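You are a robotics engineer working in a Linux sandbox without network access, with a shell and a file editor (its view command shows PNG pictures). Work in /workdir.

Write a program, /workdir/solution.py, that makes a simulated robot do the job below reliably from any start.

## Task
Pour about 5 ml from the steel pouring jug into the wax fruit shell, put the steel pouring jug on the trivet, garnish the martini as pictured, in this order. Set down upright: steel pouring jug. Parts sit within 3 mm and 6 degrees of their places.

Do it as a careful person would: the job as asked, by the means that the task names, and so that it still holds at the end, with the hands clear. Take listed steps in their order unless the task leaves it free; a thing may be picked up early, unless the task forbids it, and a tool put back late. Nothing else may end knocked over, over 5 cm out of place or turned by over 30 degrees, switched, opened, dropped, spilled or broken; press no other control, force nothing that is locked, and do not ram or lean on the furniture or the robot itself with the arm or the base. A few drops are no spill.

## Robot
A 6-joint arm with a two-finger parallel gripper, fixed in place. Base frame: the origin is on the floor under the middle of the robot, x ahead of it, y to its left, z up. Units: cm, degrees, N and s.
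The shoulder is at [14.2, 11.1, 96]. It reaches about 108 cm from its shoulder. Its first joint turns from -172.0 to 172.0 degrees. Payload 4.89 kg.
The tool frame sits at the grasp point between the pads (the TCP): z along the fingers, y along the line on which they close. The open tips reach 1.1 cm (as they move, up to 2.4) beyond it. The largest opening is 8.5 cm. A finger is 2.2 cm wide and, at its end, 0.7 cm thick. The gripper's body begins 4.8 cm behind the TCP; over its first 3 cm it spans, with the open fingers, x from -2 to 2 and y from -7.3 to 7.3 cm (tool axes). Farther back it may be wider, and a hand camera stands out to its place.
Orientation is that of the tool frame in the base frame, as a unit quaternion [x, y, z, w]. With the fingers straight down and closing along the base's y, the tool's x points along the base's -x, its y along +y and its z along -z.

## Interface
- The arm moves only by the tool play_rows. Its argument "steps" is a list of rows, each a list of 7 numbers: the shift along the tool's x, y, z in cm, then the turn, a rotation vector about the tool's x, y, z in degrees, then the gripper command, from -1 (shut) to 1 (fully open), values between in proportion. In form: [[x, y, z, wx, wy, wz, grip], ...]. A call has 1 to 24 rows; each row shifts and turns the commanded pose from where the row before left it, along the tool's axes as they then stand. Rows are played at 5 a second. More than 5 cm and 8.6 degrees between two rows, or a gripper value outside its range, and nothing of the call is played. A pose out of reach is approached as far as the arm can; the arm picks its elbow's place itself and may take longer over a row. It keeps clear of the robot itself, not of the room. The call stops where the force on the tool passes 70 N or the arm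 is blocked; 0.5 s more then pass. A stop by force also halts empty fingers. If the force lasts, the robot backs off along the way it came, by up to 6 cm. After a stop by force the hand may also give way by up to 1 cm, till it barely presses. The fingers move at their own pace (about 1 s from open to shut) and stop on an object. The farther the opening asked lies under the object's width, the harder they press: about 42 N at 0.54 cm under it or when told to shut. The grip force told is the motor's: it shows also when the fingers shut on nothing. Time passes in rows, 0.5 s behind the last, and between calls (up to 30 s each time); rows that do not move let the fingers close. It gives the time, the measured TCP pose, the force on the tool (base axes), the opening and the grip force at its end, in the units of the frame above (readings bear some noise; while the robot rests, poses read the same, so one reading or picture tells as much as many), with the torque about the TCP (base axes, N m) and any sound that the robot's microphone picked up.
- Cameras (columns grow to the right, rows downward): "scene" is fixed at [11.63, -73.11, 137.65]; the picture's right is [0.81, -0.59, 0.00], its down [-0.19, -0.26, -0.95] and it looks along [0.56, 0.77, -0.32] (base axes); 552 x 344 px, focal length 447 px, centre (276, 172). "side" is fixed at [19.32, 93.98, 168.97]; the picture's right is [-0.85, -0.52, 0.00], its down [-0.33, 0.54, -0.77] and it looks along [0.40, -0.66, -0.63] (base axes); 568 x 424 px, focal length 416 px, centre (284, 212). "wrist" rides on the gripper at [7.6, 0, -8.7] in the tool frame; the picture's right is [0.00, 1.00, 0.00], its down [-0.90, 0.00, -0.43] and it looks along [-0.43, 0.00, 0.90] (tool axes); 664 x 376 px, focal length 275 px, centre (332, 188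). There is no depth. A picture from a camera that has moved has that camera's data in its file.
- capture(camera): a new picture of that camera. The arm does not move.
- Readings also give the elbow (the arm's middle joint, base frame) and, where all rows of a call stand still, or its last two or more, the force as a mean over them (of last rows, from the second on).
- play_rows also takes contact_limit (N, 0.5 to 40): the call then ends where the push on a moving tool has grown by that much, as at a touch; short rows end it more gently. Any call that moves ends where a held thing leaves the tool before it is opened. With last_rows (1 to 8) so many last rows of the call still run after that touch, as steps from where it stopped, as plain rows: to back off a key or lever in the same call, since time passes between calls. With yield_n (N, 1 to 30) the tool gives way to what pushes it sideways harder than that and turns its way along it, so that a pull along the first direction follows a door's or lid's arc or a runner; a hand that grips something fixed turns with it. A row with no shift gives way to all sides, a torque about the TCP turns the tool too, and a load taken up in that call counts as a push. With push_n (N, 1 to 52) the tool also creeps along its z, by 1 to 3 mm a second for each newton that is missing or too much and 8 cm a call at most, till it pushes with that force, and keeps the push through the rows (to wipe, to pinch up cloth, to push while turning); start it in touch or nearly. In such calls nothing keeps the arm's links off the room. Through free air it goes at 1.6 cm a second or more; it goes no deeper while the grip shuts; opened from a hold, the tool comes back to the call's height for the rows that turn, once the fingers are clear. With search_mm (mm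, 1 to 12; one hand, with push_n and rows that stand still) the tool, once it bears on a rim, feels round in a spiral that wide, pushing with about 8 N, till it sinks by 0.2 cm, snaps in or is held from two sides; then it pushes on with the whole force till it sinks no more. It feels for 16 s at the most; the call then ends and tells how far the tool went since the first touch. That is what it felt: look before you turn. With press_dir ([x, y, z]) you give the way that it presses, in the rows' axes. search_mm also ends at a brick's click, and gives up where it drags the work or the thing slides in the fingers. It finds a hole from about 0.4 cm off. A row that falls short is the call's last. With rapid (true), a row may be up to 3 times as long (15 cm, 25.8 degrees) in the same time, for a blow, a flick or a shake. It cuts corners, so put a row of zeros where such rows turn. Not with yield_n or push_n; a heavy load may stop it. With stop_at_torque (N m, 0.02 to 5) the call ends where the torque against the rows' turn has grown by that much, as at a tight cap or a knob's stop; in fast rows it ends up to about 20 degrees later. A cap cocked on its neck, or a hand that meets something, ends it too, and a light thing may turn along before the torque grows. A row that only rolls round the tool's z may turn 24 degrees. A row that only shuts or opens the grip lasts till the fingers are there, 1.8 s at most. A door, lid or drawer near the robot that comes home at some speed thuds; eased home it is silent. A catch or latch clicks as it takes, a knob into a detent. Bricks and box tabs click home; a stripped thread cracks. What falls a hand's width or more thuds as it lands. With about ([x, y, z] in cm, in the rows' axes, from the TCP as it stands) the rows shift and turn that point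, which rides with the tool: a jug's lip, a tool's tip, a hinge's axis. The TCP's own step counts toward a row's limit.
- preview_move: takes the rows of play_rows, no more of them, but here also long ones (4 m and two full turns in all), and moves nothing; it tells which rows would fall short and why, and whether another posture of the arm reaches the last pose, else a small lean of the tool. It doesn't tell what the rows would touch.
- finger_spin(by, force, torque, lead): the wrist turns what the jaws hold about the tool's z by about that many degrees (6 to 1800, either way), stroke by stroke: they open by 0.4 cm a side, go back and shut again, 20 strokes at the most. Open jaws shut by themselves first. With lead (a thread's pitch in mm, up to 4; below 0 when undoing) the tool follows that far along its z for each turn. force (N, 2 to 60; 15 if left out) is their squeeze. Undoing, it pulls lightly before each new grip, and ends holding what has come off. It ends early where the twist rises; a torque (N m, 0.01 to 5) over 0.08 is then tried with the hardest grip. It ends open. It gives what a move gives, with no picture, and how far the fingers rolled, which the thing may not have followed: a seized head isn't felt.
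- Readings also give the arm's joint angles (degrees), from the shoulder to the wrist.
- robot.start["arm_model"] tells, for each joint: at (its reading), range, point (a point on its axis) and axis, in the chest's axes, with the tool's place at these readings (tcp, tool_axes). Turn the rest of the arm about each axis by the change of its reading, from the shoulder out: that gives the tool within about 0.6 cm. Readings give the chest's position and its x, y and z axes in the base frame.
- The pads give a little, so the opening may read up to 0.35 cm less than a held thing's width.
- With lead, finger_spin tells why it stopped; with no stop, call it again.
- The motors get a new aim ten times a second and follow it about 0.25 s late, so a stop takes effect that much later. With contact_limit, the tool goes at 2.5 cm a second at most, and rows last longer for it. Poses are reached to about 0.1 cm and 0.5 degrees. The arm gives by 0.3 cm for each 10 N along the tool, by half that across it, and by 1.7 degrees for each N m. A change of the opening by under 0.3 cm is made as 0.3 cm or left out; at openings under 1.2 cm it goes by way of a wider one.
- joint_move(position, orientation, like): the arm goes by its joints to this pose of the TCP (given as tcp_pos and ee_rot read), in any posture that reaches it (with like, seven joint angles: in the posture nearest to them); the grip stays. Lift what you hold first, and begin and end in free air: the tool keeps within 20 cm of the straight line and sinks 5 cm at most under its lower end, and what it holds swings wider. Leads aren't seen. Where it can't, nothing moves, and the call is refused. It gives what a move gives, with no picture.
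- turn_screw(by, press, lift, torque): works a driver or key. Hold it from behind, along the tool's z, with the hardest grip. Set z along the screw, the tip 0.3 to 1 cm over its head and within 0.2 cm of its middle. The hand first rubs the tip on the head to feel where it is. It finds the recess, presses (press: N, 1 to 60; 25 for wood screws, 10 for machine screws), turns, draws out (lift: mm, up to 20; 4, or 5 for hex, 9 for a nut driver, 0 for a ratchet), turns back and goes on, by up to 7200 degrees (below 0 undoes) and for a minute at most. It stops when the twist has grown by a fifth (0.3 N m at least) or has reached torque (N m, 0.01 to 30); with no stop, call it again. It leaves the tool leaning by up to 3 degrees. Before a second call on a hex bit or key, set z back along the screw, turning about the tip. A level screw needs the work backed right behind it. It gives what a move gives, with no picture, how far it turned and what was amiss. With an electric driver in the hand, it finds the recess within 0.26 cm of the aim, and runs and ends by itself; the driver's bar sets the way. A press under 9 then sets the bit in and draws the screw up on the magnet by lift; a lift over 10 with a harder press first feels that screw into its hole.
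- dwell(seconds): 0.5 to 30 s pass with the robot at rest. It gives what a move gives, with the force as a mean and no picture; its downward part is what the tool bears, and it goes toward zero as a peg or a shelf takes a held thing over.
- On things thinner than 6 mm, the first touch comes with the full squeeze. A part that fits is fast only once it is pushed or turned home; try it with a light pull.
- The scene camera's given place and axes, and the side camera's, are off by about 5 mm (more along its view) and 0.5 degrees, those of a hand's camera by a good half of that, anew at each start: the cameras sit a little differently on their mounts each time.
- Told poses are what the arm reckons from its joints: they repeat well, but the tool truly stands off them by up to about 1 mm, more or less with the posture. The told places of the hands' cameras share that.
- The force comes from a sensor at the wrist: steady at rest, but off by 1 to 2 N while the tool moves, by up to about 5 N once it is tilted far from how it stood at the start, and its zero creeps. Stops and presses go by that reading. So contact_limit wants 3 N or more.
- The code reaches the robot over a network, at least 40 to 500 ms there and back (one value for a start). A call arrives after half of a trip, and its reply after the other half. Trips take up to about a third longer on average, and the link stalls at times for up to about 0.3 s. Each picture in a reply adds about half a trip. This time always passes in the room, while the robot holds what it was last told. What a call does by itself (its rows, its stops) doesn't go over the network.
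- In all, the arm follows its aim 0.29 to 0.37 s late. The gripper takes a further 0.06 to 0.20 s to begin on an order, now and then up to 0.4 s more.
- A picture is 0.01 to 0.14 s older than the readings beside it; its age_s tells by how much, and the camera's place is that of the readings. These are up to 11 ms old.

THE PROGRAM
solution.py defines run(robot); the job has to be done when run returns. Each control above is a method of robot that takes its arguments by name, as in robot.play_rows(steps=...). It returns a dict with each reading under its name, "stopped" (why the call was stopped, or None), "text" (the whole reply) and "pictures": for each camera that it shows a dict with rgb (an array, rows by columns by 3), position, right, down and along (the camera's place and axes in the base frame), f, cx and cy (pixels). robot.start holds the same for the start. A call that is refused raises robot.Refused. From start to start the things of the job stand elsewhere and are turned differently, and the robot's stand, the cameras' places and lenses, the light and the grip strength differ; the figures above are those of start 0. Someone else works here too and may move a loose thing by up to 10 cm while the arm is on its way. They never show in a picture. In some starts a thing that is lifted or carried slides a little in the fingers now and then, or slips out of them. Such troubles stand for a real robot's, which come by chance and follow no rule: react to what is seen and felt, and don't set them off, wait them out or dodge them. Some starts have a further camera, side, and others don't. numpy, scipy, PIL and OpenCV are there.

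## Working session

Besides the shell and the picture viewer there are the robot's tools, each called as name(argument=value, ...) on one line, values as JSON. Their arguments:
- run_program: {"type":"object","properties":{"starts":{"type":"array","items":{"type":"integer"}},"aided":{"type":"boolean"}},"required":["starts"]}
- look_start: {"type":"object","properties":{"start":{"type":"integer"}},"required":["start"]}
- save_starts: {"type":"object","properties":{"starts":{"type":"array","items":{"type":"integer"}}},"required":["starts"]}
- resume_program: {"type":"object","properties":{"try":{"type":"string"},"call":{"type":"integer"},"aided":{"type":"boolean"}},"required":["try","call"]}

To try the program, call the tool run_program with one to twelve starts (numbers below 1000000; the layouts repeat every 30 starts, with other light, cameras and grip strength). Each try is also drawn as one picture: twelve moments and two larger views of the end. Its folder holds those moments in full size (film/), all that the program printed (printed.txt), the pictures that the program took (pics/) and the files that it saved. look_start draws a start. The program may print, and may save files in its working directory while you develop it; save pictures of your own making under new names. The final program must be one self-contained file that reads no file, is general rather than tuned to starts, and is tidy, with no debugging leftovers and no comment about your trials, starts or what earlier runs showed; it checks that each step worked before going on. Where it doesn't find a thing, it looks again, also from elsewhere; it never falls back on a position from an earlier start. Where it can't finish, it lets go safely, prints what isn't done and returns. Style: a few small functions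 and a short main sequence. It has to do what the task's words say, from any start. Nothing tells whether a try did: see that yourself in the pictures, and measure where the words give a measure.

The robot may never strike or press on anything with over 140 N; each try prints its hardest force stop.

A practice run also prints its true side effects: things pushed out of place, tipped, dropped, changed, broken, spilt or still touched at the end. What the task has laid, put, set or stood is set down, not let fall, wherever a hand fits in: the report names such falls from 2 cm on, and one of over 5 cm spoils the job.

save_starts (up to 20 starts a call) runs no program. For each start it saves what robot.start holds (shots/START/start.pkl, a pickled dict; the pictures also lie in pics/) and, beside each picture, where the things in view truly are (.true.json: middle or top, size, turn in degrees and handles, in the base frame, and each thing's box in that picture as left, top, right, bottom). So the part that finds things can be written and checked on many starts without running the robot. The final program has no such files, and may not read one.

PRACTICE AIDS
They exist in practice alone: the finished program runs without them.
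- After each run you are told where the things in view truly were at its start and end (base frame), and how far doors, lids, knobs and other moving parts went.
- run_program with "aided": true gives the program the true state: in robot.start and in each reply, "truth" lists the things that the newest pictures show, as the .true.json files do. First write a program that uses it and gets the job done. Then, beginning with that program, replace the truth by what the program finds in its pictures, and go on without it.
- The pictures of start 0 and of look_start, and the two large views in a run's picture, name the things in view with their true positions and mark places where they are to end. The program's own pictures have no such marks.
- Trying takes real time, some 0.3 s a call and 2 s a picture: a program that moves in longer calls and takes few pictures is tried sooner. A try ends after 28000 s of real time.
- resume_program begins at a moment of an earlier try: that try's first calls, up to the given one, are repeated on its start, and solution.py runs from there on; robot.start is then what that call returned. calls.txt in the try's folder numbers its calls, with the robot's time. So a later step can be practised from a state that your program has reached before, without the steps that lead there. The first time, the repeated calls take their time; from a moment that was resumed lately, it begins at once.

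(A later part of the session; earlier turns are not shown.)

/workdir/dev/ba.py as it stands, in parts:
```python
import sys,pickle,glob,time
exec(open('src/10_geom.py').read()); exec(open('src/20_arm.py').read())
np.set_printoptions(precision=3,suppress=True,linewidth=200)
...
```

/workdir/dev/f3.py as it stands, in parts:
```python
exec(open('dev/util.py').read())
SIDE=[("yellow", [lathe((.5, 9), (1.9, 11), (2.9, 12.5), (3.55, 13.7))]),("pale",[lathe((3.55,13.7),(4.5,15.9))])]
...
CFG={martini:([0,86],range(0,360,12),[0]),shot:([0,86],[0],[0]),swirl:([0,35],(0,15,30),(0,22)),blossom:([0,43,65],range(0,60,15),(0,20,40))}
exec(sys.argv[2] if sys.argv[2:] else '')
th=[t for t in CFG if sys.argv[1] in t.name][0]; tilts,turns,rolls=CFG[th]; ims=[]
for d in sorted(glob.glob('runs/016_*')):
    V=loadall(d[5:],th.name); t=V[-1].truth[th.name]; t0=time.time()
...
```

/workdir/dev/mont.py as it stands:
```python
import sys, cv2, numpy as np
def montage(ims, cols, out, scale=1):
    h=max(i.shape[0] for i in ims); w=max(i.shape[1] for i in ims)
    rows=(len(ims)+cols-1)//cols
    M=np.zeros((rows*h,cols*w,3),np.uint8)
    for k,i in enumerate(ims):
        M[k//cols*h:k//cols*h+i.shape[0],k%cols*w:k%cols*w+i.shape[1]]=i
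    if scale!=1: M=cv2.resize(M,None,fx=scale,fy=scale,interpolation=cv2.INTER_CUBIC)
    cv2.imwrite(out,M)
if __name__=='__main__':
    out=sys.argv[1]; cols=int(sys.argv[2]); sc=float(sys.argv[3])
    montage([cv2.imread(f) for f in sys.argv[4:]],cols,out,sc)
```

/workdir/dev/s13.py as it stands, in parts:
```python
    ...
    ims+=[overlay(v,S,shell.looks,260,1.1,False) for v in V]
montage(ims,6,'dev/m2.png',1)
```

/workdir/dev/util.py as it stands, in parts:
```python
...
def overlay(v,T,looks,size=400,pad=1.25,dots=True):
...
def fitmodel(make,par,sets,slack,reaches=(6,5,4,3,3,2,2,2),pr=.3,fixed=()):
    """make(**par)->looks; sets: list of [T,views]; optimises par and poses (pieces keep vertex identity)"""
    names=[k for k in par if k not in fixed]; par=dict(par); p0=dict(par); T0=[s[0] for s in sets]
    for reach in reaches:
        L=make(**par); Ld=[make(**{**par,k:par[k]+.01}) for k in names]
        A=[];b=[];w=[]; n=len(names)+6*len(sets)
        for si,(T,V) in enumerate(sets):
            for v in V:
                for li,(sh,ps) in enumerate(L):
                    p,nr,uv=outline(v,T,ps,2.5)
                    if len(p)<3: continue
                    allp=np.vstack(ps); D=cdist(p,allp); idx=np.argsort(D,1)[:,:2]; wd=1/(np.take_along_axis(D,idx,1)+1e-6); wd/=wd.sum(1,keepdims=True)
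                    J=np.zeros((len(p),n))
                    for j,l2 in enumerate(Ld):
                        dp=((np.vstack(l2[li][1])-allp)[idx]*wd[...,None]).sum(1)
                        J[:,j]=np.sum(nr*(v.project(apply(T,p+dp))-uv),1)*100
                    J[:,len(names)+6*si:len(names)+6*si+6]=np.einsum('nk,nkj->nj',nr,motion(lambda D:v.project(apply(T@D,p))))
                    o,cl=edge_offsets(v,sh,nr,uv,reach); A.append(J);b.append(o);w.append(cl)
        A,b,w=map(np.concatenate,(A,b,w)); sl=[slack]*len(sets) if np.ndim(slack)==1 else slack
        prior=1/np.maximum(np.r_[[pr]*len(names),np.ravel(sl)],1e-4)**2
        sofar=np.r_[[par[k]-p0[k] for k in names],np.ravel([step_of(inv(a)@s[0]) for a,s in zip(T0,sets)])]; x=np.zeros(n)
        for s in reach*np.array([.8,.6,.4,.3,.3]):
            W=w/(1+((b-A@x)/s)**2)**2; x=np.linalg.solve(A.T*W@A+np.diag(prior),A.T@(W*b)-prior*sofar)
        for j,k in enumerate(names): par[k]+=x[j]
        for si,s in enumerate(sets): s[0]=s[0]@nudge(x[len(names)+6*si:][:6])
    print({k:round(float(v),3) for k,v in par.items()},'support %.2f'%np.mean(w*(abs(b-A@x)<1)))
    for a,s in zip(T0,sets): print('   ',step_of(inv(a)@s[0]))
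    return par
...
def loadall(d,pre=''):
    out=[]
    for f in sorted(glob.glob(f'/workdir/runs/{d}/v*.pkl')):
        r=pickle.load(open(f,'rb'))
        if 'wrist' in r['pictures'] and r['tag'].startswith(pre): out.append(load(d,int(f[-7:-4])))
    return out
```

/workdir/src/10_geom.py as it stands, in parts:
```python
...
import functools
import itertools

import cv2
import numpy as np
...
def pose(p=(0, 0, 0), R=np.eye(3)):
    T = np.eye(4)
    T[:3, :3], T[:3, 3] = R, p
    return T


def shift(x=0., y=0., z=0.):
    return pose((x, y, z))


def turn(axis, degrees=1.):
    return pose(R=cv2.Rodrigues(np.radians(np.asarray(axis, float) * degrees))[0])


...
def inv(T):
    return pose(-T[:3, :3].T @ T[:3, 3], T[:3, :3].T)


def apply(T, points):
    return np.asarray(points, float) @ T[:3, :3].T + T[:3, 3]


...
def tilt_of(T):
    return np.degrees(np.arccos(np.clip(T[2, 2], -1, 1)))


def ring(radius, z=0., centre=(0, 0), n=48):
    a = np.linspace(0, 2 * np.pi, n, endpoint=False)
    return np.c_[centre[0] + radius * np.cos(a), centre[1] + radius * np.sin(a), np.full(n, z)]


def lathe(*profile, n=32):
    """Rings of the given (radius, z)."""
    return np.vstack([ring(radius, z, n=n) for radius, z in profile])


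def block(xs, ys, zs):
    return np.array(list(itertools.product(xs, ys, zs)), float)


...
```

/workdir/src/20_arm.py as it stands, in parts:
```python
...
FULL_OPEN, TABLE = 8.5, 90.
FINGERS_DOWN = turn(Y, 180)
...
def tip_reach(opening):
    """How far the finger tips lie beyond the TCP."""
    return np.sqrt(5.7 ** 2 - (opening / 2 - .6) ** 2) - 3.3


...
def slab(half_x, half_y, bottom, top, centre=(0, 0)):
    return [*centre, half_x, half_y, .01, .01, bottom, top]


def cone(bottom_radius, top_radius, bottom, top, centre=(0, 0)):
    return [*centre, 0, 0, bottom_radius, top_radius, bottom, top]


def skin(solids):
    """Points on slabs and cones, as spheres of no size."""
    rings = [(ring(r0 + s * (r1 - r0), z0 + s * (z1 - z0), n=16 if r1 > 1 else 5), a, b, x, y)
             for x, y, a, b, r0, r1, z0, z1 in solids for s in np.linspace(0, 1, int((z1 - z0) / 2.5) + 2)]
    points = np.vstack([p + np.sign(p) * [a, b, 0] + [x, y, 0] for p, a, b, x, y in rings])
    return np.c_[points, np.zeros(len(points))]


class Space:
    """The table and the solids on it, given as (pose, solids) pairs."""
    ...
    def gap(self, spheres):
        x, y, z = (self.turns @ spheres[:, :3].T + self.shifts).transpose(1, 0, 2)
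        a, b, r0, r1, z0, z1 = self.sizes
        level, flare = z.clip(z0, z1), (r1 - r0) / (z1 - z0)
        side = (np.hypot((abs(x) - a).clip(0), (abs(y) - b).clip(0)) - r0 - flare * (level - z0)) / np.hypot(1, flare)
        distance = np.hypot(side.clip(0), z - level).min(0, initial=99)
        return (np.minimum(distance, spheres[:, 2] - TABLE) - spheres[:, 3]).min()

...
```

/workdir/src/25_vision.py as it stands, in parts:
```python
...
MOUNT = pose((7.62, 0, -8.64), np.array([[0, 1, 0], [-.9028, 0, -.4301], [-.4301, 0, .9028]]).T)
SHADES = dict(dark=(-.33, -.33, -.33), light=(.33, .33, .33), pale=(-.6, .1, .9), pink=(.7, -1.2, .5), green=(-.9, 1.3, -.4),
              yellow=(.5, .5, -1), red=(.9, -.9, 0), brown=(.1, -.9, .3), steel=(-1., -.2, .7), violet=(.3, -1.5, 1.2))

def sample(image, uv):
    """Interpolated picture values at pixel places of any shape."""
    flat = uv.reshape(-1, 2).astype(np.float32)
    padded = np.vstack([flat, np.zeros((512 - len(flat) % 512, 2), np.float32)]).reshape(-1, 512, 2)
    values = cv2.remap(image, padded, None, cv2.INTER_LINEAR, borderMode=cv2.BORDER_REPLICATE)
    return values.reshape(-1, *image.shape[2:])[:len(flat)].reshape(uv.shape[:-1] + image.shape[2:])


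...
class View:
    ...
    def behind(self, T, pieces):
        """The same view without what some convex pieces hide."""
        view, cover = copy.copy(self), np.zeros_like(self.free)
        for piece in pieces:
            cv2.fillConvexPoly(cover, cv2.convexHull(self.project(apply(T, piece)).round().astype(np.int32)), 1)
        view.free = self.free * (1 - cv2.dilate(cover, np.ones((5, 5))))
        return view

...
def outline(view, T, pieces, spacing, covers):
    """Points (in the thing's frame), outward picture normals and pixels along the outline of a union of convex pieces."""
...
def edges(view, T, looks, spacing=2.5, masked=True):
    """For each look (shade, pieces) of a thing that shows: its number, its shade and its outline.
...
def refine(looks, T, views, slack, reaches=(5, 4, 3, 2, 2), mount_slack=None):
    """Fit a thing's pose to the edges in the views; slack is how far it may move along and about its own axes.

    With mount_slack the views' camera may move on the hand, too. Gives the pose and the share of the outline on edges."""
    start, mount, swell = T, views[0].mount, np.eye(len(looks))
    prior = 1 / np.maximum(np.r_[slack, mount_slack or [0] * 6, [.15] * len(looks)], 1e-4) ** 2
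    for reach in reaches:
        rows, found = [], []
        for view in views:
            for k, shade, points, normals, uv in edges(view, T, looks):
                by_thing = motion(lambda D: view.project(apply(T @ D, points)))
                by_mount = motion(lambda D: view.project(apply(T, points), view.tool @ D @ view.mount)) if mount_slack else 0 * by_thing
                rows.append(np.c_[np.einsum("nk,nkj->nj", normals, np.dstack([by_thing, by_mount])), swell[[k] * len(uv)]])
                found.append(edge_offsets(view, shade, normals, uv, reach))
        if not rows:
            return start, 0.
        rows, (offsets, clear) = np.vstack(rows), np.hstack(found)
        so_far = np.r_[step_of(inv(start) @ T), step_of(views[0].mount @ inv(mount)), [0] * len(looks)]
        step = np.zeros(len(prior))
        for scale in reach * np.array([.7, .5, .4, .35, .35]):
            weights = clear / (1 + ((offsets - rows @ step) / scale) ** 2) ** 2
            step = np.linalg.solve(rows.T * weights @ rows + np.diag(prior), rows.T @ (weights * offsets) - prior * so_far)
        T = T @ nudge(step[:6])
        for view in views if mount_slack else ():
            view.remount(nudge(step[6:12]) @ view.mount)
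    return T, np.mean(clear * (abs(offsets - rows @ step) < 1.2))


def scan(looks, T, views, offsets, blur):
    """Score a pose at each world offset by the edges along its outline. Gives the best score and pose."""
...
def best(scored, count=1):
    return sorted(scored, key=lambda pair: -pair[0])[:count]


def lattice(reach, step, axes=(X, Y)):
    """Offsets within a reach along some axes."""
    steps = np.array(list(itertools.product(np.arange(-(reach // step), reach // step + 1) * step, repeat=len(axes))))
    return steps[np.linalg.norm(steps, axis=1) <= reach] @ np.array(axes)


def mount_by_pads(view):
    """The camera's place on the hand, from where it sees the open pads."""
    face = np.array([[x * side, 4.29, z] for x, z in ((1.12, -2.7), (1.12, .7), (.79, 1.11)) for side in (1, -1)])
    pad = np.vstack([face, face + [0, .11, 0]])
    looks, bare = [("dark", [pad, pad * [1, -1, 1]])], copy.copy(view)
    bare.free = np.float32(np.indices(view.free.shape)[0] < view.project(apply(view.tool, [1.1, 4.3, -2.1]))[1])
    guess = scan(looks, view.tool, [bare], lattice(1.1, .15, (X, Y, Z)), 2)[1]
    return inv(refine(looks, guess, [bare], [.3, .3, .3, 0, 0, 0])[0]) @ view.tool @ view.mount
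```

View /workdir/dev/m.png

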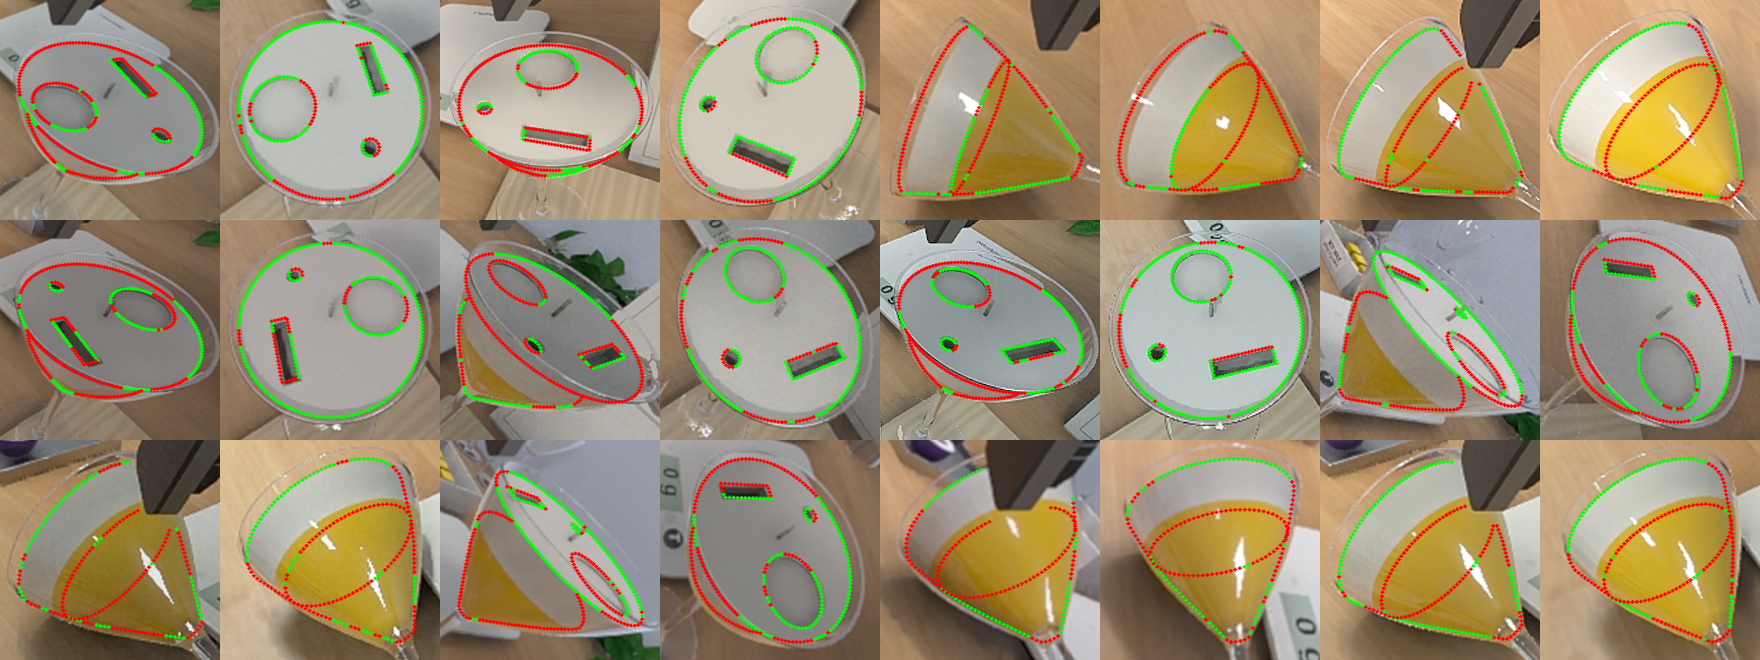

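```bash
cd /workdir; cat > dev/f4.py <<'E'
src=open('dev/f3.py').read(); exec(src[:src.index('exec(sys.argv')])
def coarse(th,d):
    V=loadall(d,th.name); t=V[-1].truth[th.name]; c=np.array(t['centre']); mid=np.array([0,0,t['size'][2]/2]); tilt=t['tilt']
    L=SIDE if th is martini and tilt else th.looks
    T=best([scan(L,pose(c)@turn(Z,h)@turn(Y,tilt)@pose(-mid),V,lattice(.5,.25,(X,Y,Z)),3) for h in (range(0,360,5) if tilt else [t['yaw']])])[0][1]
    return [T,V],tilt
ims=[]
if sys.argv[1]=='shot':
    sets=[coarse(shot,d[5:])[0] for d in sorted(glob.glob('runs/016_*'))]
    make=lambda r0,z0,r1,wr,wz:[(sys.argv[2],[lathe((r0,z0),(r1,5.7))]),(sys.argv[3],[lathe((wr,5.7),(wr,wz),n=8)])]
    par=fitmodel(make,dict(r0=1.79,z0=.82,r1=2.08,wr=.11,wz=8.4),sets,[.2,.2,.1,.5,.5,3e-4])
    for T,V in sets[::2]: ims+=[overlay(v,T,make(**par),260,1.1) for v in V]
else:
    A=[coarse(martini,d[5:]) for d in sorted(glob.glob('runs/016_*'))]; sets=[s for s,t in A if t]
    make=lambda r0,z0,r1,r2,r3,z3,r4:[("yellow",[lathe((r0,z0),(r1,10.5),(r2,12),(r3,z3))]),("pale",[lathe((r0,z0),(r3,z3),(r4,15.9))])]
    par=fitmodel(make,dict(r0=.5,z0=9,r1=1.55,r2=2.6,r3=3.55,z3=13.7,r4=4.5),sets,[.2,.2,.1,1,1,0],reaches=(8,7,6,5,4,3,3,2,2))
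    for T,V in sets: ims+=[overlay(v,T,make(**par),260,1.1) for v in V]
montage(ims,6,'dev/m.png' if sys.argv[1]=='shot' else 'dev/m2.png',1)
E
python dev/f4.py shot pink green | head -1 & python dev/f4.py martini; wait; python dev/f4.py shot pink green > /dev/null
```

```text
Traceback (most recent call last):
  File "/workdir/dev/f4.py", line 11, in <module>
    par=fitmodel(make,dict(r0=1.79,z0=.82,r1=2.08,wr=.11,wz=8.4),sets,[.2,.2,.1,.5,.5,3e-4])
  File "<string>", line 71, in fitmodel
TypeError: outline() missing 1 required positional argument: 'covers'
Traceback (most recent call last):
  File "/workdir/dev/f4.py", line 16, in <module>
    par=fitmodel(make,dict(r0=.5,z0=9,r1=1.55,r2=2.6,r3=3.55,z3=13.7,r4=4.5),sets,[.2,.2,.1,1,1,0],reaches=(8,7,6,5,4,3,3,2,2))
  File "<string>", line 71, in fitmodel
TypeError: outline() missing 1 required positional argument: 'covers'
Traceback (most recent call last):
  File "/workdir/dev/f4.py", line 11, in <module>
    par=fitmodel(make,dict(r0=1.79,z0=.82,r1=2.08,wr=.11,wz=8.4),sets,[.2,.2,.1,.5,.5,3e-4])
  File "<string>", line 71, in fitmodel
TypeError: outline() missing 1 required positional argument: 'covers'
```

View /workdir/dev/m.png

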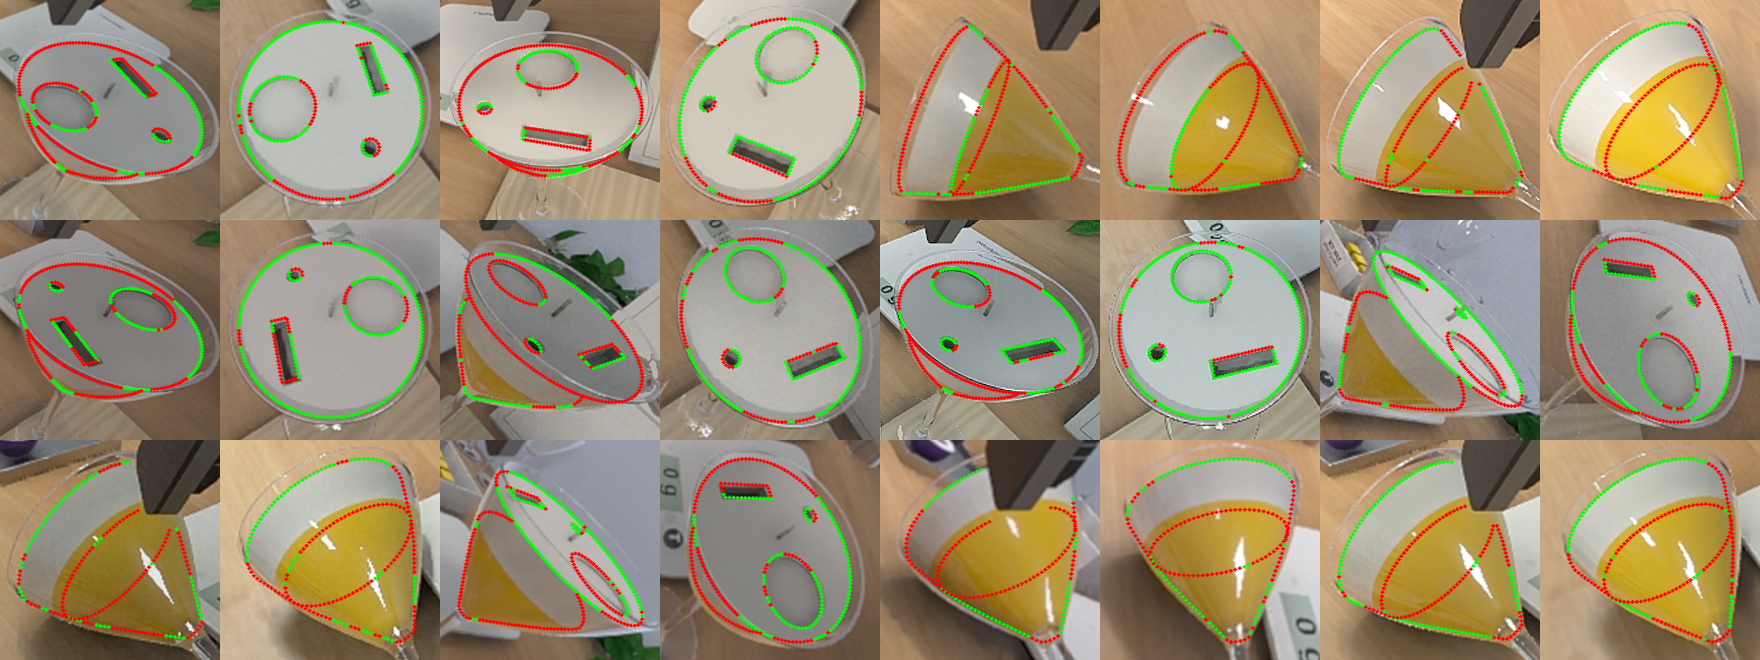

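View /workdir/dev/m2.png

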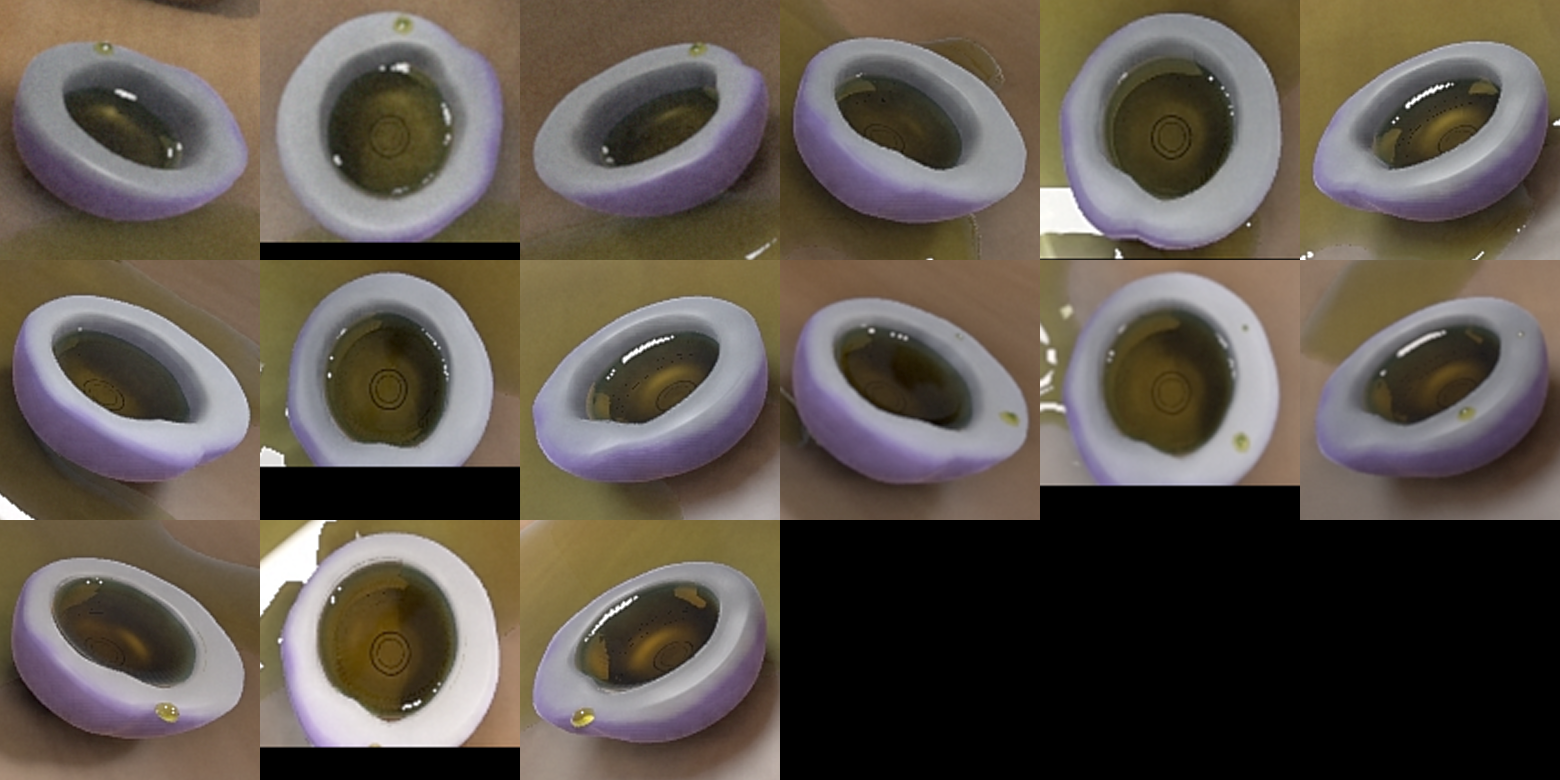

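```bash
cd /workdir; python - <<'E'
s=open('dev/util.py').read()
s=s.replace("""                    p,nr,uv=outline(v,T,ps,2.5)
                    if len(p)<3: continue""","""                    E=[e for e in edges(v,T,L) if e[0]==li]
                    if not E: continue
                    p,nr,uv=E[0][2:]""")
open('dev/util.py','w').write(s)
E
python dev/f4.py shot pink green > /tmp/a & python dev/f4.py martini; wait; head -1 /tmp/a
```

```text
{'r0': 1.518, 'z0': 10.04, 'r1': 1.571, 'r2': 1.556, 'r3': 3.945, 'z3': 13.981, 'r4': 4.657} support 0.56
    [-0.013  0.128 -0.268  1.171  0.297 -0.001]
    [ 0.008  0.316 -0.113  2.26   0.82   0.   ]
    [ 0.103  0.016 -0.126  0.339  0.472  0.   ]
    [ 0.162  0.231 -0.185  1.098  0.568  0.   ]
    [-0.023 -0.356 -0.315 -2.465  0.228  0.004]
{'r0': 1.776, 'z0': 0.838, 'r1': 2.112, 'wr': 0.103, 'wz': 8.364} support 0.34
```

View /workdir/dev/m.png

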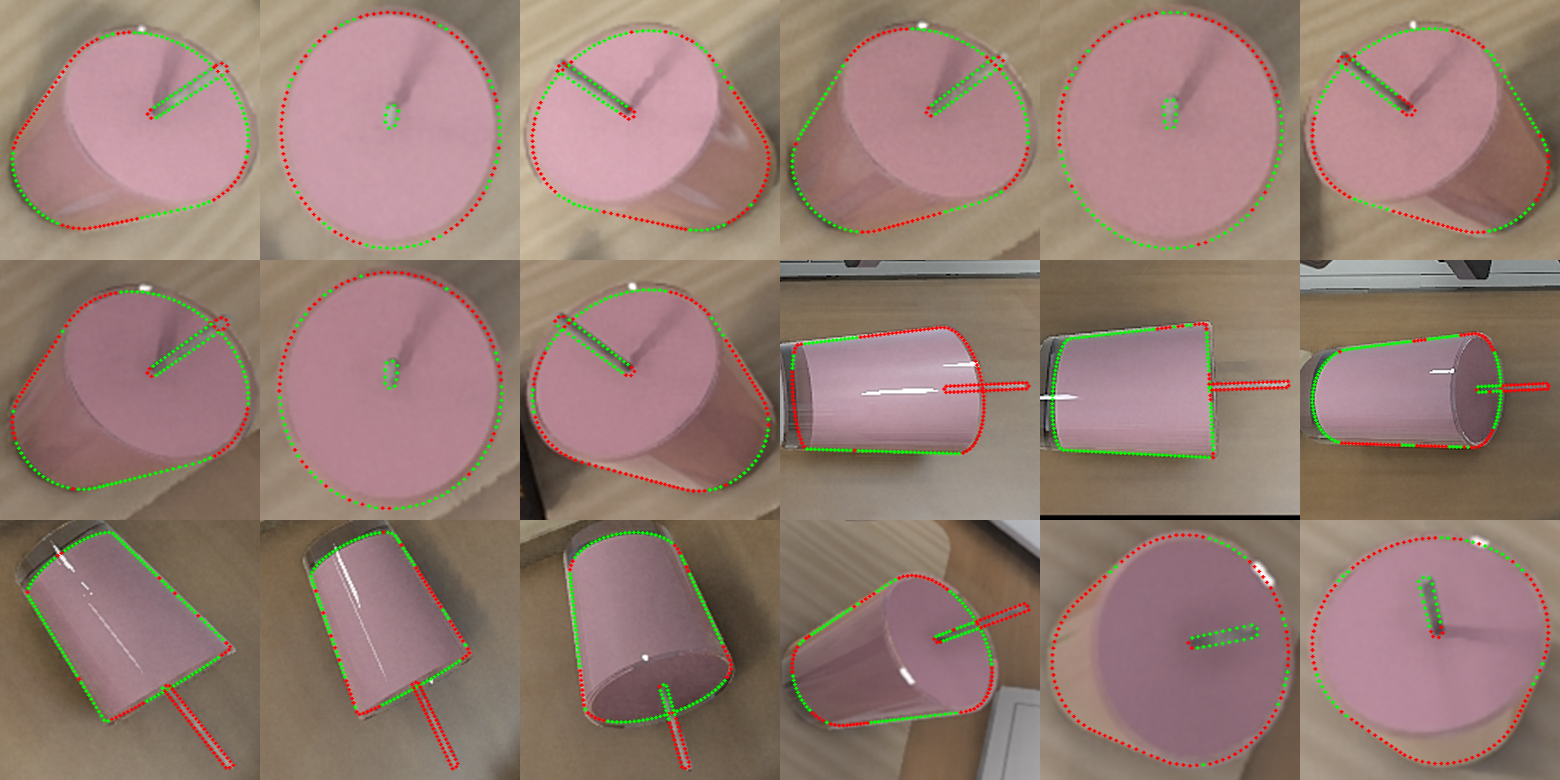

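View /workdir/dev/m2.png

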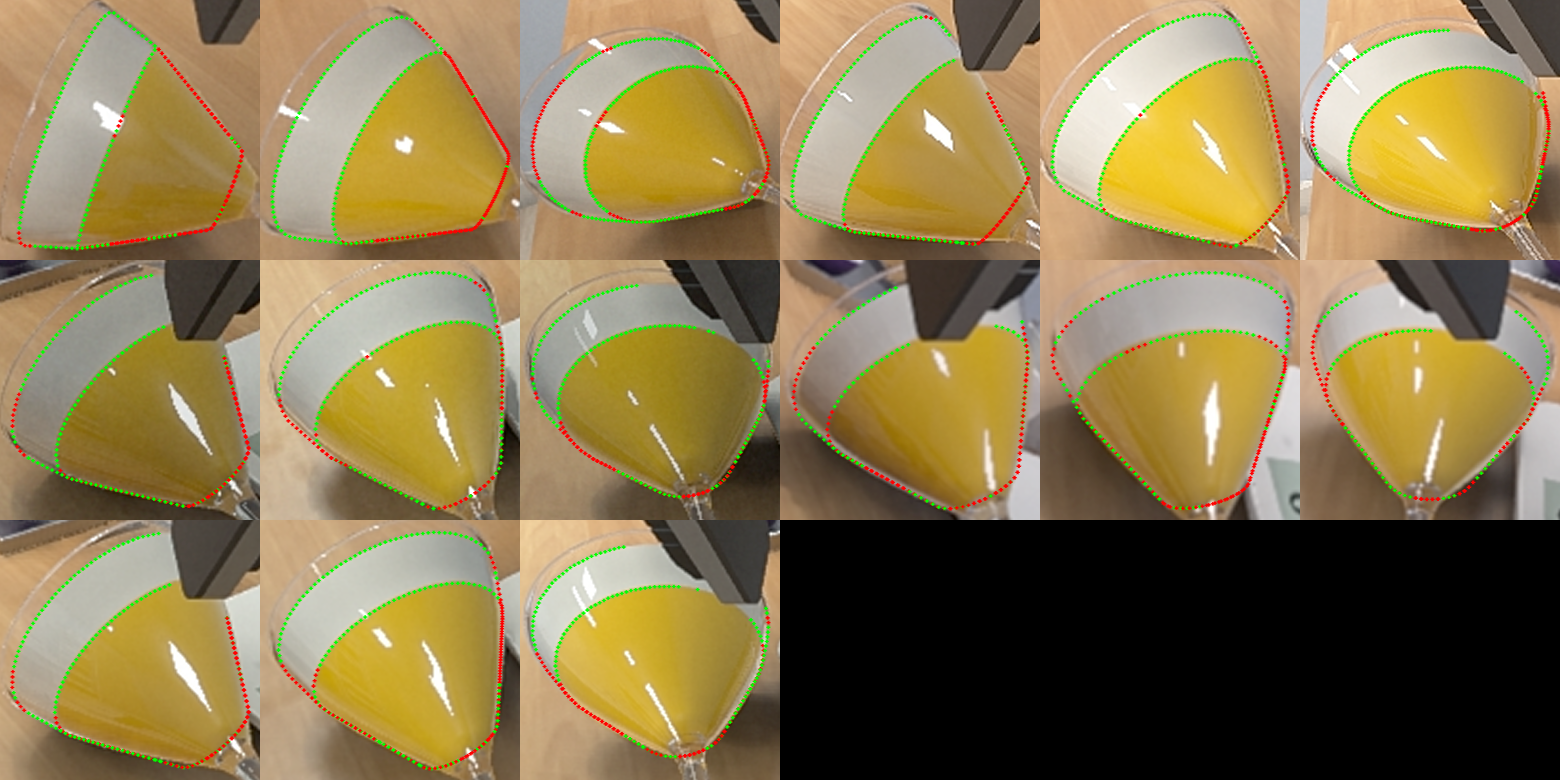

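```bash
cd /workdir; cat > src/30_things.py <<'E'


# ---------------------------------------------------------------- the things, each in a frame at the middle of its foot

@dataclass(eq=False)
class Thing:
    name: str
    solids: list                # slabs and cones that cover it
    middle: tuple = (0, 0, 0)   # the point to look at
    looks: list = ()            # (shade, convex pieces) pairs
    side_looks: list = ()       # the same from the side, where they differ
    yaws: list = (0,)           # the turns that tell its upright poses apart
    falls: list = ()            # the ways it lies when it has fallen over
    slack: tuple = (0, 0, 5)    # how freely it tilts and turns when upright
    sunk: float = 0.            # how much of its foot a slot may hide
    size: float = 2.            # about half its width
    grips: list = ()            # (cost, tool pose, width)
    pose: np.ndarray = None

    def centre(self):
        return apply(self.pose, self.middle)

    def pieces(self):
        return [skin([solid])[:, :3] for solid in self.solids]


def grips(point, width, azimuths, leans, depth=0., ideal=0.):
    """Ways to hold a thing with the finger tips a depth beyond a point; a positive lean raises the camera."""
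    reach = shift(z=depth - tip_reach(width))
    return [(abs(lean - ideal) / 40, pose(point) @ turn(Z, azimuth) @ FINGERS_DOWN @ turn(Y, lean) @ reach, width)
            for azimuth in azimuths for lean in leans]


def petals(count, foot, reach, top):
    oval = ring(1, n=14)
    along = (1 + oval[:, 0]) / 2
    petal = np.c_[.1 + (reach - .1) * along, .54 * oval[:, 1], foot + (top - foot) * along]
    return [apply(turn(Z, 360 / count * k), petal) for k in range(count)]


def swirl_lobes():
    profile = (1.53, 0), (1.7, .3), (1.66, .85), (1.18, 1.38), (.3, 2), (0, 2), (0, 0)
    lobe = np.array([apply(turn(Z, angle - 13 * z), [radius * share, 0, z])
                     for radius, z in profile for angle, share in ((-22.5, .83), (-8, .96), (0, 1), (8, .96), (22.5, .83))])
    return [apply(turn(Z, 45 * k), lobe) for k in range(8)]


def uneven_ring(radii, z):
    return ring(np.interp(np.linspace(0, len(radii), 48, endpoint=False), range(len(radii)), radii, period=len(radii)), z)


def rounded_plate(half_x, half_y, radius, z):
    corner = ring(radius, z, n=24)
    return corner + np.sign(corner[:, :2].round(6)) @ [[half_x - radius, 0, 0], [0, half_y - radius, 0]]


ALL_ROUND = range(0, 360, 15)
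LIP = np.array([6., 0, 15.5])
BOARD_TOP, MARTINI_TOP, TRIVET_TOP, WICK_TOP = 1.8, 15.9, 1.8, 8.4
SHELL_WALL = np.array([2.1, 2.04, 2, 2.1, 2.07, 2.22, 2.23, 2.05, 2.15, 2.16, 2.17, 2.11, 2.15, 2.17, 2.17, 2.13])
SHELL_MOUTH = np.array([1.47, 1.47, 1.42, 1.42, 1.47, 1.42, 1.26, 1.5, 1.43, 1.35, 1.34, 1.35, 1.35, 1.41, 1.41, 1.45])

jug = Thing(
    "steel pouring jug", [cone(5.2, 5.2, 0, 15.5), cone(.5, 1.4, 12.5, 15.5, (4.6, 0)), slab(2.3, 1.2, 3.2, 14.3, (-7.4, 0))], (0, 0, 15.5),
    [("steel", [np.vstack([ring(5.2, 15.5, n=96), LIP + [0, .33, 0], LIP - [0, .33, 0]])]),
     ("±steel", [np.array([[x, y, z] for x, z in ((-5.6, 13.8), (-7.4, 14.25), (-8.9, 13)) for y in (-1.2, 1.2)])])],
    yaws=range(0, 360, 6), size=6,
    grips=[grip for side in (1, -1) for grip in grips(apply(turn(Z, side * 133), (5.1, 0, 13.8)), .6, [side * 223], [30], 1.9)])
shell = Thing(
    "wax fruit shell", [cone(1.7, 2.2, 0, 2.1)], (0, 0, 2),
    [("grey", [np.vstack([uneven_ring(SHELL_WALL * share, z) for share, z in ((.75, .2), (.91, .8), (1, 1.5), (1, 1.98))])]),
     ("dark", [uneven_ring(SHELL_MOUTH, 2.07)])],
    yaws=range(0, 360, 20), grips=grips((0, 0, 1.5), 4.2, ALL_ROUND, (0, -15, 15), .7))
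trivet = Thing("trivet", [cone(9, 9, 0, TRIVET_TOP)], (0, 0, TRIVET_TOP), [("steel", [lathe((8.9, .9), (8.9, TRIVET_TOP))])], slack=(0, 0, 0), size=9)
board = Thing(
    "serving board", [slab(12, 7, 0, BOARD_TOP)], (0, 0, BOARD_TOP),
    [("±brown", [rounded_plate(12, 7, 1.5, BOARD_TOP)]), ("dark", [ring(3.88, BOARD_TOP - .03, (-6, 1))]),
     ("dark", [ring(1.92, BOARD_TOP - .03, (6, 3))]), ("dark", [ring(.24, BOARD_TOP - .03, (.9, -4.1), 16)]),
     ("dark", [block((4.97, 10.23), (-4.41, -3.99), [BOARD_TOP - .03])])],
    yaws=range(0, 360, 4), size=10)
martini = Thing(
    "martini candle",
    [cone(3.7, 3.7, 0, .4), cone(.4, .4, 0, 9), cone(.7, 3.8, 8.7, 13.5), cone(3.8, 4.85, 13.5, 16.4), cone(.1, .1, 16, 17.1)], (0, 0, 14),
    [("light", [ring(4.5, MARTINI_TOP)]), ("dark", [block((-2.88, -2.12), (-2.47, .47), [MARTINI_TOP - .04])]),
     ("dark", [ring(.38, MARTINI_TOP - .04, (-1.2, 2.8), 16)]), ("±dark", [ring(1.6, MARTINI_TOP - .04, (2.4, 0))])],
    [("yellow", [lathe((.7, 9), (3.87, 13.8))]), ("_grey", [lathe((3.87, 13.8), (4.6, MARTINI_TOP - .1))])],
    range(0, 360, 10), [turn(Y, 86)], size=5, grips=grips((0, 0, 6), .76, ALL_ROUND, (-56, -62, -68, 70, 80, 90), 1.5, -64))
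shot = Thing(
    "shot glass candle", [cone(1.85, 2.15, 0, 5.75), cone(.1, .1, 5.7, WICK_TOP)], (0, 0, 4.5),
    [("pink", [ring(2.06, 5.7)]), ("_pink", [ring(1.78, .84)]), ("mint", [lathe((.105, 5.9), (.105, WICK_TOP - .04), n=8)])],
    [("pink", [lathe((1.78, .84), (2.08, 5.7))])],
    falls=[turn(Y, 86)], slack=(.3, .3, 0), size=2.5, grips=grips((0, 0, 4.6), 4.2, ALL_ROUND, (0, -20, 20, -45, 45, -60, 60), 1.1))
swirl = Thing(
    "wax cream swirl", [cone(1.6, 1.6, 0, .9), cone(1.6, .3, .9, 2)], (0, 0, 1), [("pale", swirl_lobes()), ("dark", [ring(.17, 1.92, n=12)])],
    yaws=(0, 15, 30), falls=[turn(Y, 35) @ turn(Z, roll) for roll in (0, 22)], grips=grips((0, 0, .6), 3.2, range(-8, 352, 45), (0, -15, 15, -30, 30), .35))
blossom = Thing(
    "wax jasmine blossom", [cone(.17, .17, 0, 2.6), cone(.4, 1.8, 2.6, 3.4), cone(1.8, 1.3, 3.4, 4)], (0, 0, 3),
    [("grey", petals(6, 2.7, 1.86, 3.45) + [lathe((.2, 2.85), (1.08, 3.8), n=12)]), ("_green", [lathe((.1, 0), (.16, .12), (.16, 2.55), n=12)]),
     ("yellow", [lathe((.37, 3.15), (.18, 3.6), n=12)])],
    yaws=range(0, 60, 15), falls=[turn(Y, tilt) @ turn(Z, roll) for tilt in (43, 65) for roll in (0, 30)], slack=(3, 3, 8), sunk=1.1,
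    grips=grips((0, 0, 3.4), 3.3, range(0, 360, 30), (-45, -30, -15, 0, 15, 30, 45), .8, -30))
sign = Thing(
    "name sign", [slab(2.5, .15, 0, 4)], (0, 0, 2.5), [("black", [block((-2.5, 2.5), (-.15, .15), (0, 4))])],
    yaws=range(0, 180, 12), falls=[turn(X, 90)], slack=(2, .5, 5), sunk=1., size=2.5, grips=grips((0, 0, 2.8), .3, (0, 180), (0, -15, 15, -30, 30), .7))
lime = Thing(
    "wax lime slice", [slab(1.7, .3, 0, 3.4)], (0, 0, 1.7),
    [("green", [apply(shift(z=1.7) @ turn(X, 90), lathe((1.68, -.2), (1.68, .2), (1.45, -.36), (1.45, .36)))])],
    yaws=range(0, 180, 15), falls=[turn(X, 90)], slack=(2, 0, 5), sunk=.7, grips=grips((0, 0, 2.3), .6, (0, 180), (0, -15, 15, -30, 30), .6))
straw = Thing(
    "striped wax straw", [cone(.3, .3, 0, 8)], (0, 0, 5),
    [("violet", [lathe((.29, 0), (.29, 8), n=12)]), ("red", [lathe((.29, 7.3), (.29, 8), n=12)])],
    falls=[turn(Y, 90)], slack=(2, 2, 0), sunk=1.2, grips=grips((0, 0, 6.2), .6, ALL_ROUND, (0, -20, 20, -45, 45), 1.4))
garnish_board = Thing(
    "garnish board", [slab(12, 12, 0, 1.4)], (0, 0, 1.4), [("straw", [rounded_plate(12, 12, 1, 1.4)])], yaws=range(0, 90, 4), size=12)
leaflet = Thing(
    "leaflet", [slab(1, 21.5, 0, 30, (.6, 0)), slab(4, 21.5, 4, 20, (5, 0))], (0, 0, 0), [("pale", [block([0], (-21, 21), (0, 29.7))])], size=12)
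workshop = Thing(  # the fittings round the work, from the trivet's place
    "workshop", [slab(13, 20, 0, 14, (11, -33)), slab(40, 20, 0, 3, (0, -30)), slab(10, 20, 0, 24, (24, -15)), slab(10, 99, 0, 80, (42, 50)),
                 slab(7.5, 1.8, 0, 1.6, (.4, 32)), slab(11, 9, 0, 3, (1.5, 108)), slab(20, 20, 0, 16, (24, 137)), slab(20, 20, 0, 6, (9, 147))])
LOOSE = [jug, shell, martini, shot, swirl, blossom, sign, lime, straw]
THINGS = LOOSE + [board, trivet, garnish_board, leaflet, workshop]


def space(*without, extra=()):
    return Space([(thing.pose, thing.solids) for thing in THINGS if thing.pose is not None and thing not in without] + list(extra))
E
python - <<'E'
p='src/10_geom.py'; s=open(p).read()
s=s.replace("import itertools\n","import itertools\nfrom dataclasses import dataclass\n"); open(p,'w').write(s)
p='src/25_vision.py'; s=open(p).read()
a=s.index('SHADES = dict'); b=s.index('def sample')
s=s[:a]+'''SHADES = dict(  # weights of the logarithms of red, green and blue
    dark=(-.33, -.33, -.33), light=(.33, .33, .33), pale=(-.6, .1, .9), grey=(-1.1, 0, 1.3), steel=(-1, -.2, .7), black=(-.6, -.3, .3),
    pink=(1, -2.1, 1.1), mint=(-1.2, 1.9, -.6), green=(-.9, 1.3, -.4), yellow=(.5, .5, -1), red=(.9, -.9, 0), brown=(.1, -.9, .3),
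    violet=(.3, -1.5, 1.2), straw=(-2.4, 3.3, -.7))


'''+s[b:]
s=s.replace("return start, 0.","return 0., start").replace("return T, np.mean(clear * (abs(offsets - rows @ step) < 1.2))","return np.mean(clear * (abs(offsets - rows @ step) < 1.2)), T")
s=s.replace("Gives the pose and the share of the outline on edges.","Gives the share of the outline on edges and the pose.").replace("[.3, .3, .3, 0, 0, 0])[0])","[.3, .3, .3, 0, 0, 0])[1])")
open(p,'w').write(s)
E
cat > src/50_find.py <<'E'


# ---------------------------------------------------------------- finding things

def ways_to_rest(thing, coarse=False):
    """Upright and fallen: the looks, the turns and the slack in tilt and turn."""
    yaws = thing.yaws[::2] if coarse and len(thing.yaws) > 2 else thing.yaws
    yield thing.looks, [turn(Z, yaw) for yaw in yaws], thing.slack
    if thing.falls:
        turns = [turn(Z, heading) @ fall for heading in range(0, 360, 30 if coarse else 15) for fall in thing.falls[::1 + coarse]]
        yield thing.side_looks or thing.looks, turns, (6, 6, 8 * (len(thing.falls) > 1))


def unhidden(views, thing):
    """The views without what other things in front of a thing hide."""
    for view in views:
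        depth = apply(inv(view.camera), thing.centre())[2] + (thing.size > 8) * 30
        for other in LOOSE:
            if other is not thing and other.pose is not None and 3 < apply(inv(view.camera), other.centre())[2] < depth - .5:
                view = view.behind(other.pose, other.pieces())
        yield view


def above_slot(views, thing, T):
    views = [copy.copy(view) for view in views]
    for view in views:
        view.floor = T[2, 3] + thing.sunk + .15 if thing.sunk and tilt_of(T) < 20 else 0.
    return views


def fit(thing, views, reach=1.2):
    """The support and the pose of the best fit of a thing, in any of its ways to rest, near where it is thought to be."""
    views, found = list(unhidden(views, thing)), []
    for fallen, (looks, turns, slack) in enumerate(ways_to_rest(thing)):
        poses = [pose(thing.centre()) @ R @ inv(pose(thing.middle)) for R in turns]
        shown = above_slot(views, thing, poses[0])
        for _, T in best([scan(looks, T, shown, lattice(reach, reach / 3.1, (X, Y, Z)), 3) for T in poses], 3):
            support, T = refine(looks, T, shown, [.4, .4, .4, *slack], (7, 5, 4, 3, 2, 2))
            found.append((support * (1 if not fallen else .95 if tilt_of(T) > 15 else .7), T))
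    return best(found)[0]


def sweep(thing, views, places, count=4):
    """The best few scores and poses of a thing around some places (x, y) on the table or on a board."""
    step, blur = (.4, 2) if thing.size < 4 else (.7, 3) if thing.size < 8 else (1, 4)
    offsets = np.vstack([lattice(7, step) + height * Z for height in ((.2, 1.4) if thing in LOOSE[2:] else (0,))])
    found, others = [], space(thing, board, garnish_board, trivet)
    for looks, turns, _ in ways_to_rest(thing, coarse=True):
        poses = [R @ pose(-np.multiply(thing.middle, (1, 1, 1))) for R in turns]
        poses = [shift(z=TABLE - apply(T, skin(thing.solids)[:, :3])[:, 2].min()) @ T for T in poses]
        for x, y in places:
            shown = above_slot(views, thing, poses[0])
            found += best([scan(looks, shift(x, y) @ T, shown, offsets, blur) for T in poses], 2)
    kept = []
    for score, T in best(found, len(found)):
        centre = apply(T, thing.middle)
        if others.gap(np.r_[centre, 0][None]) > .5 and all(np.linalg.norm(centre - apply(P, thing.middle)) > 2 for _, P in kept):
            kept.append((score, T))
    return kept[:count]


def around(centre, reach):
    return centre[:2] + lattice(reach, 9.8)[:, :2]
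E
cat > dev/f5.py <<'E'
exec(open('dev/util.py').read())
import collections
exec(os.environ.get('PRE',''))
R=collections.defaultdict(list); TT=collections.Counter()
for d in sorted(glob.glob('runs/016_*')):
    A=loadall(d[5:]); V=[v for v in A if v.tag in('survey','near')]; T=A[-1].truth; c=T['trivet'].get('top') or T['trivet']['centre']; G=A[-1].r['poses'][garnish_board.name][:3,3]
    workshop.pose=shift(c[0],c[1],90)
    for th in THINGS:
        if not any(a in th.name for a in sys.argv[1:]): continue
        t0=time.time(); mid=np.zeros(3)
        if th is garnish_board: p=G
        else:
            t=T[th.name]; p=np.array(t.get('centre') or t['top']); mid=np.array([-2.15*(th is jug),0,t['size'][-1]/2])
        if th in(jug,shell,trivet,board,garnish_board): tiles=[(x,y) for x in np.arange(38,95,9.8) for y in np.arange(-42,75,9.8)]; W=V[:4]
        else: tiles=around(G,28 if th is martini else 22); W=V[2:]
        S=sweep(th,W,tiles,8)
        C=np.array([apply(Q,mid) for _,Q in S]); sc=np.array([s for s,_ in S])
        e=np.linalg.norm((C-p)[:,:2],axis=1); good=e<(3 if th in (martini,board,garnish_board,jug) else 2); ok=np.flatnonzero(good)
        R[th.name].append('%d(%.1f %2d/%2d)'%(ok[0],e[ok[0]],100*sc[ok[0]],100*sc[~good][0]) if len(ok) else '--'); TT[th.name]+=time.time()-t0
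for k,v in R.items(): print('%-10s %.1fs'%(k[-10:],TT[k]/12),' '.join(v))
E
time (python dev/f5.py blossom swirl shot martini trivet > /tmp/a & python dev/f5.py serving garnish sign; wait; cat /tmp/a)
```

```text
name sign  7.7s 0(0.2 58/43) 0(0.6 59/46) 0(0.2 48/44) 0(0.2 70/46) 0(0.3 57/45) 0(0.4 47/47) 0(0.1 62/44) 0(0.1 60/47) 1(0.7 49/51) 0(0.1 59/47) 0(0.3 56/50) 0(0.2 54/46)
ving board 28.6s 1(0.3 33/33) 0(0.8 36/29) 0(0.3 36/32) 0(0.5 35/29) 0(0.3 41/32) 0(0.5 30/26) 0(0.4 38/30) 0(0.7 42/27) -- 0(0.4 37/30) 1(0.4 29/30) 0(0.1 32/30)
nish board 2.9s 0(0.6 64/41) 0(1.3 53/45) 0(0.4 62/40) 0(0.3 64/47) 0(0.4 63/42) 0(0.9 60/44) 0(0.4 61/42) 0(0.8 53/44) 0(0.9 67/42) 0(0.3 51/38) 0(0.6 55/46) 0(0.3 62/44)
Still running in the background as job /tmp/bash_jobs.1000/d4c304d2141e (pid 4330).
```

```bash
cat /tmp/a
```

```text
ini candle 13.9s 0(0.3 33/25) 0(0.2 43/31) 0(1.4 42/39) 0(1.9 51/29) 0(0.5 31/28) 0(0.2 30/28) 0(0.4 28/26) 0(0.6 44/27) 6(2.9 21/28) 0(0.0 45/30) -- 0(2.4 43/29)
ass candle 6.8s 0(0.1 61/18) 0(0.1 50/33) 0(0.4 59/21) 0(0.2 51/29) 0(0.2 57/32) 0(1.7 56/22) 0(0.3 65/53) 0(0.4 52/20) 0(0.3 68/25) 0(0.1 61/19) 0(1.9 53/21) 0(0.1 61/26)
ream swirl 7.8s 0(0.2 60/34) 0(0.7 52/36) 0(0.4 37/34) 0(0.2 56/37) 0(0.1 51/34) 0(0.3 45/35) 0(0.9 52/36) 0(0.0 44/37) 0(0.1 58/36) 0(0.3 47/38) 0(0.1 59/34) 0(0.1 58/35)
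ne blossom 23.5s 1(0.2 29/37) 1(1.7 36/42) 0(0.1 65/32) 0(0.2 60/39) 1(0.4 29/36) 0(1.6 40/35) 2(0.6 25/44) 0(0.3 50/37) 0(1.0 52/30) 0(0.3 62/40) 1(0.4 40/41) 0(0.7 52/37)
trivet     0.2s 0(0.1 73/34) 0(0.9 52/31) 0(0.1 62/32) 0(0.4 61/37) 0(0.1 72/44) 0(1.0 58/32) 0(0.4 63/34) 0(0.5 54/37) 0(0.3 76/31) 0(1.4 63/33) 0(0.6 56/31) 0(1.4 52/31)
```

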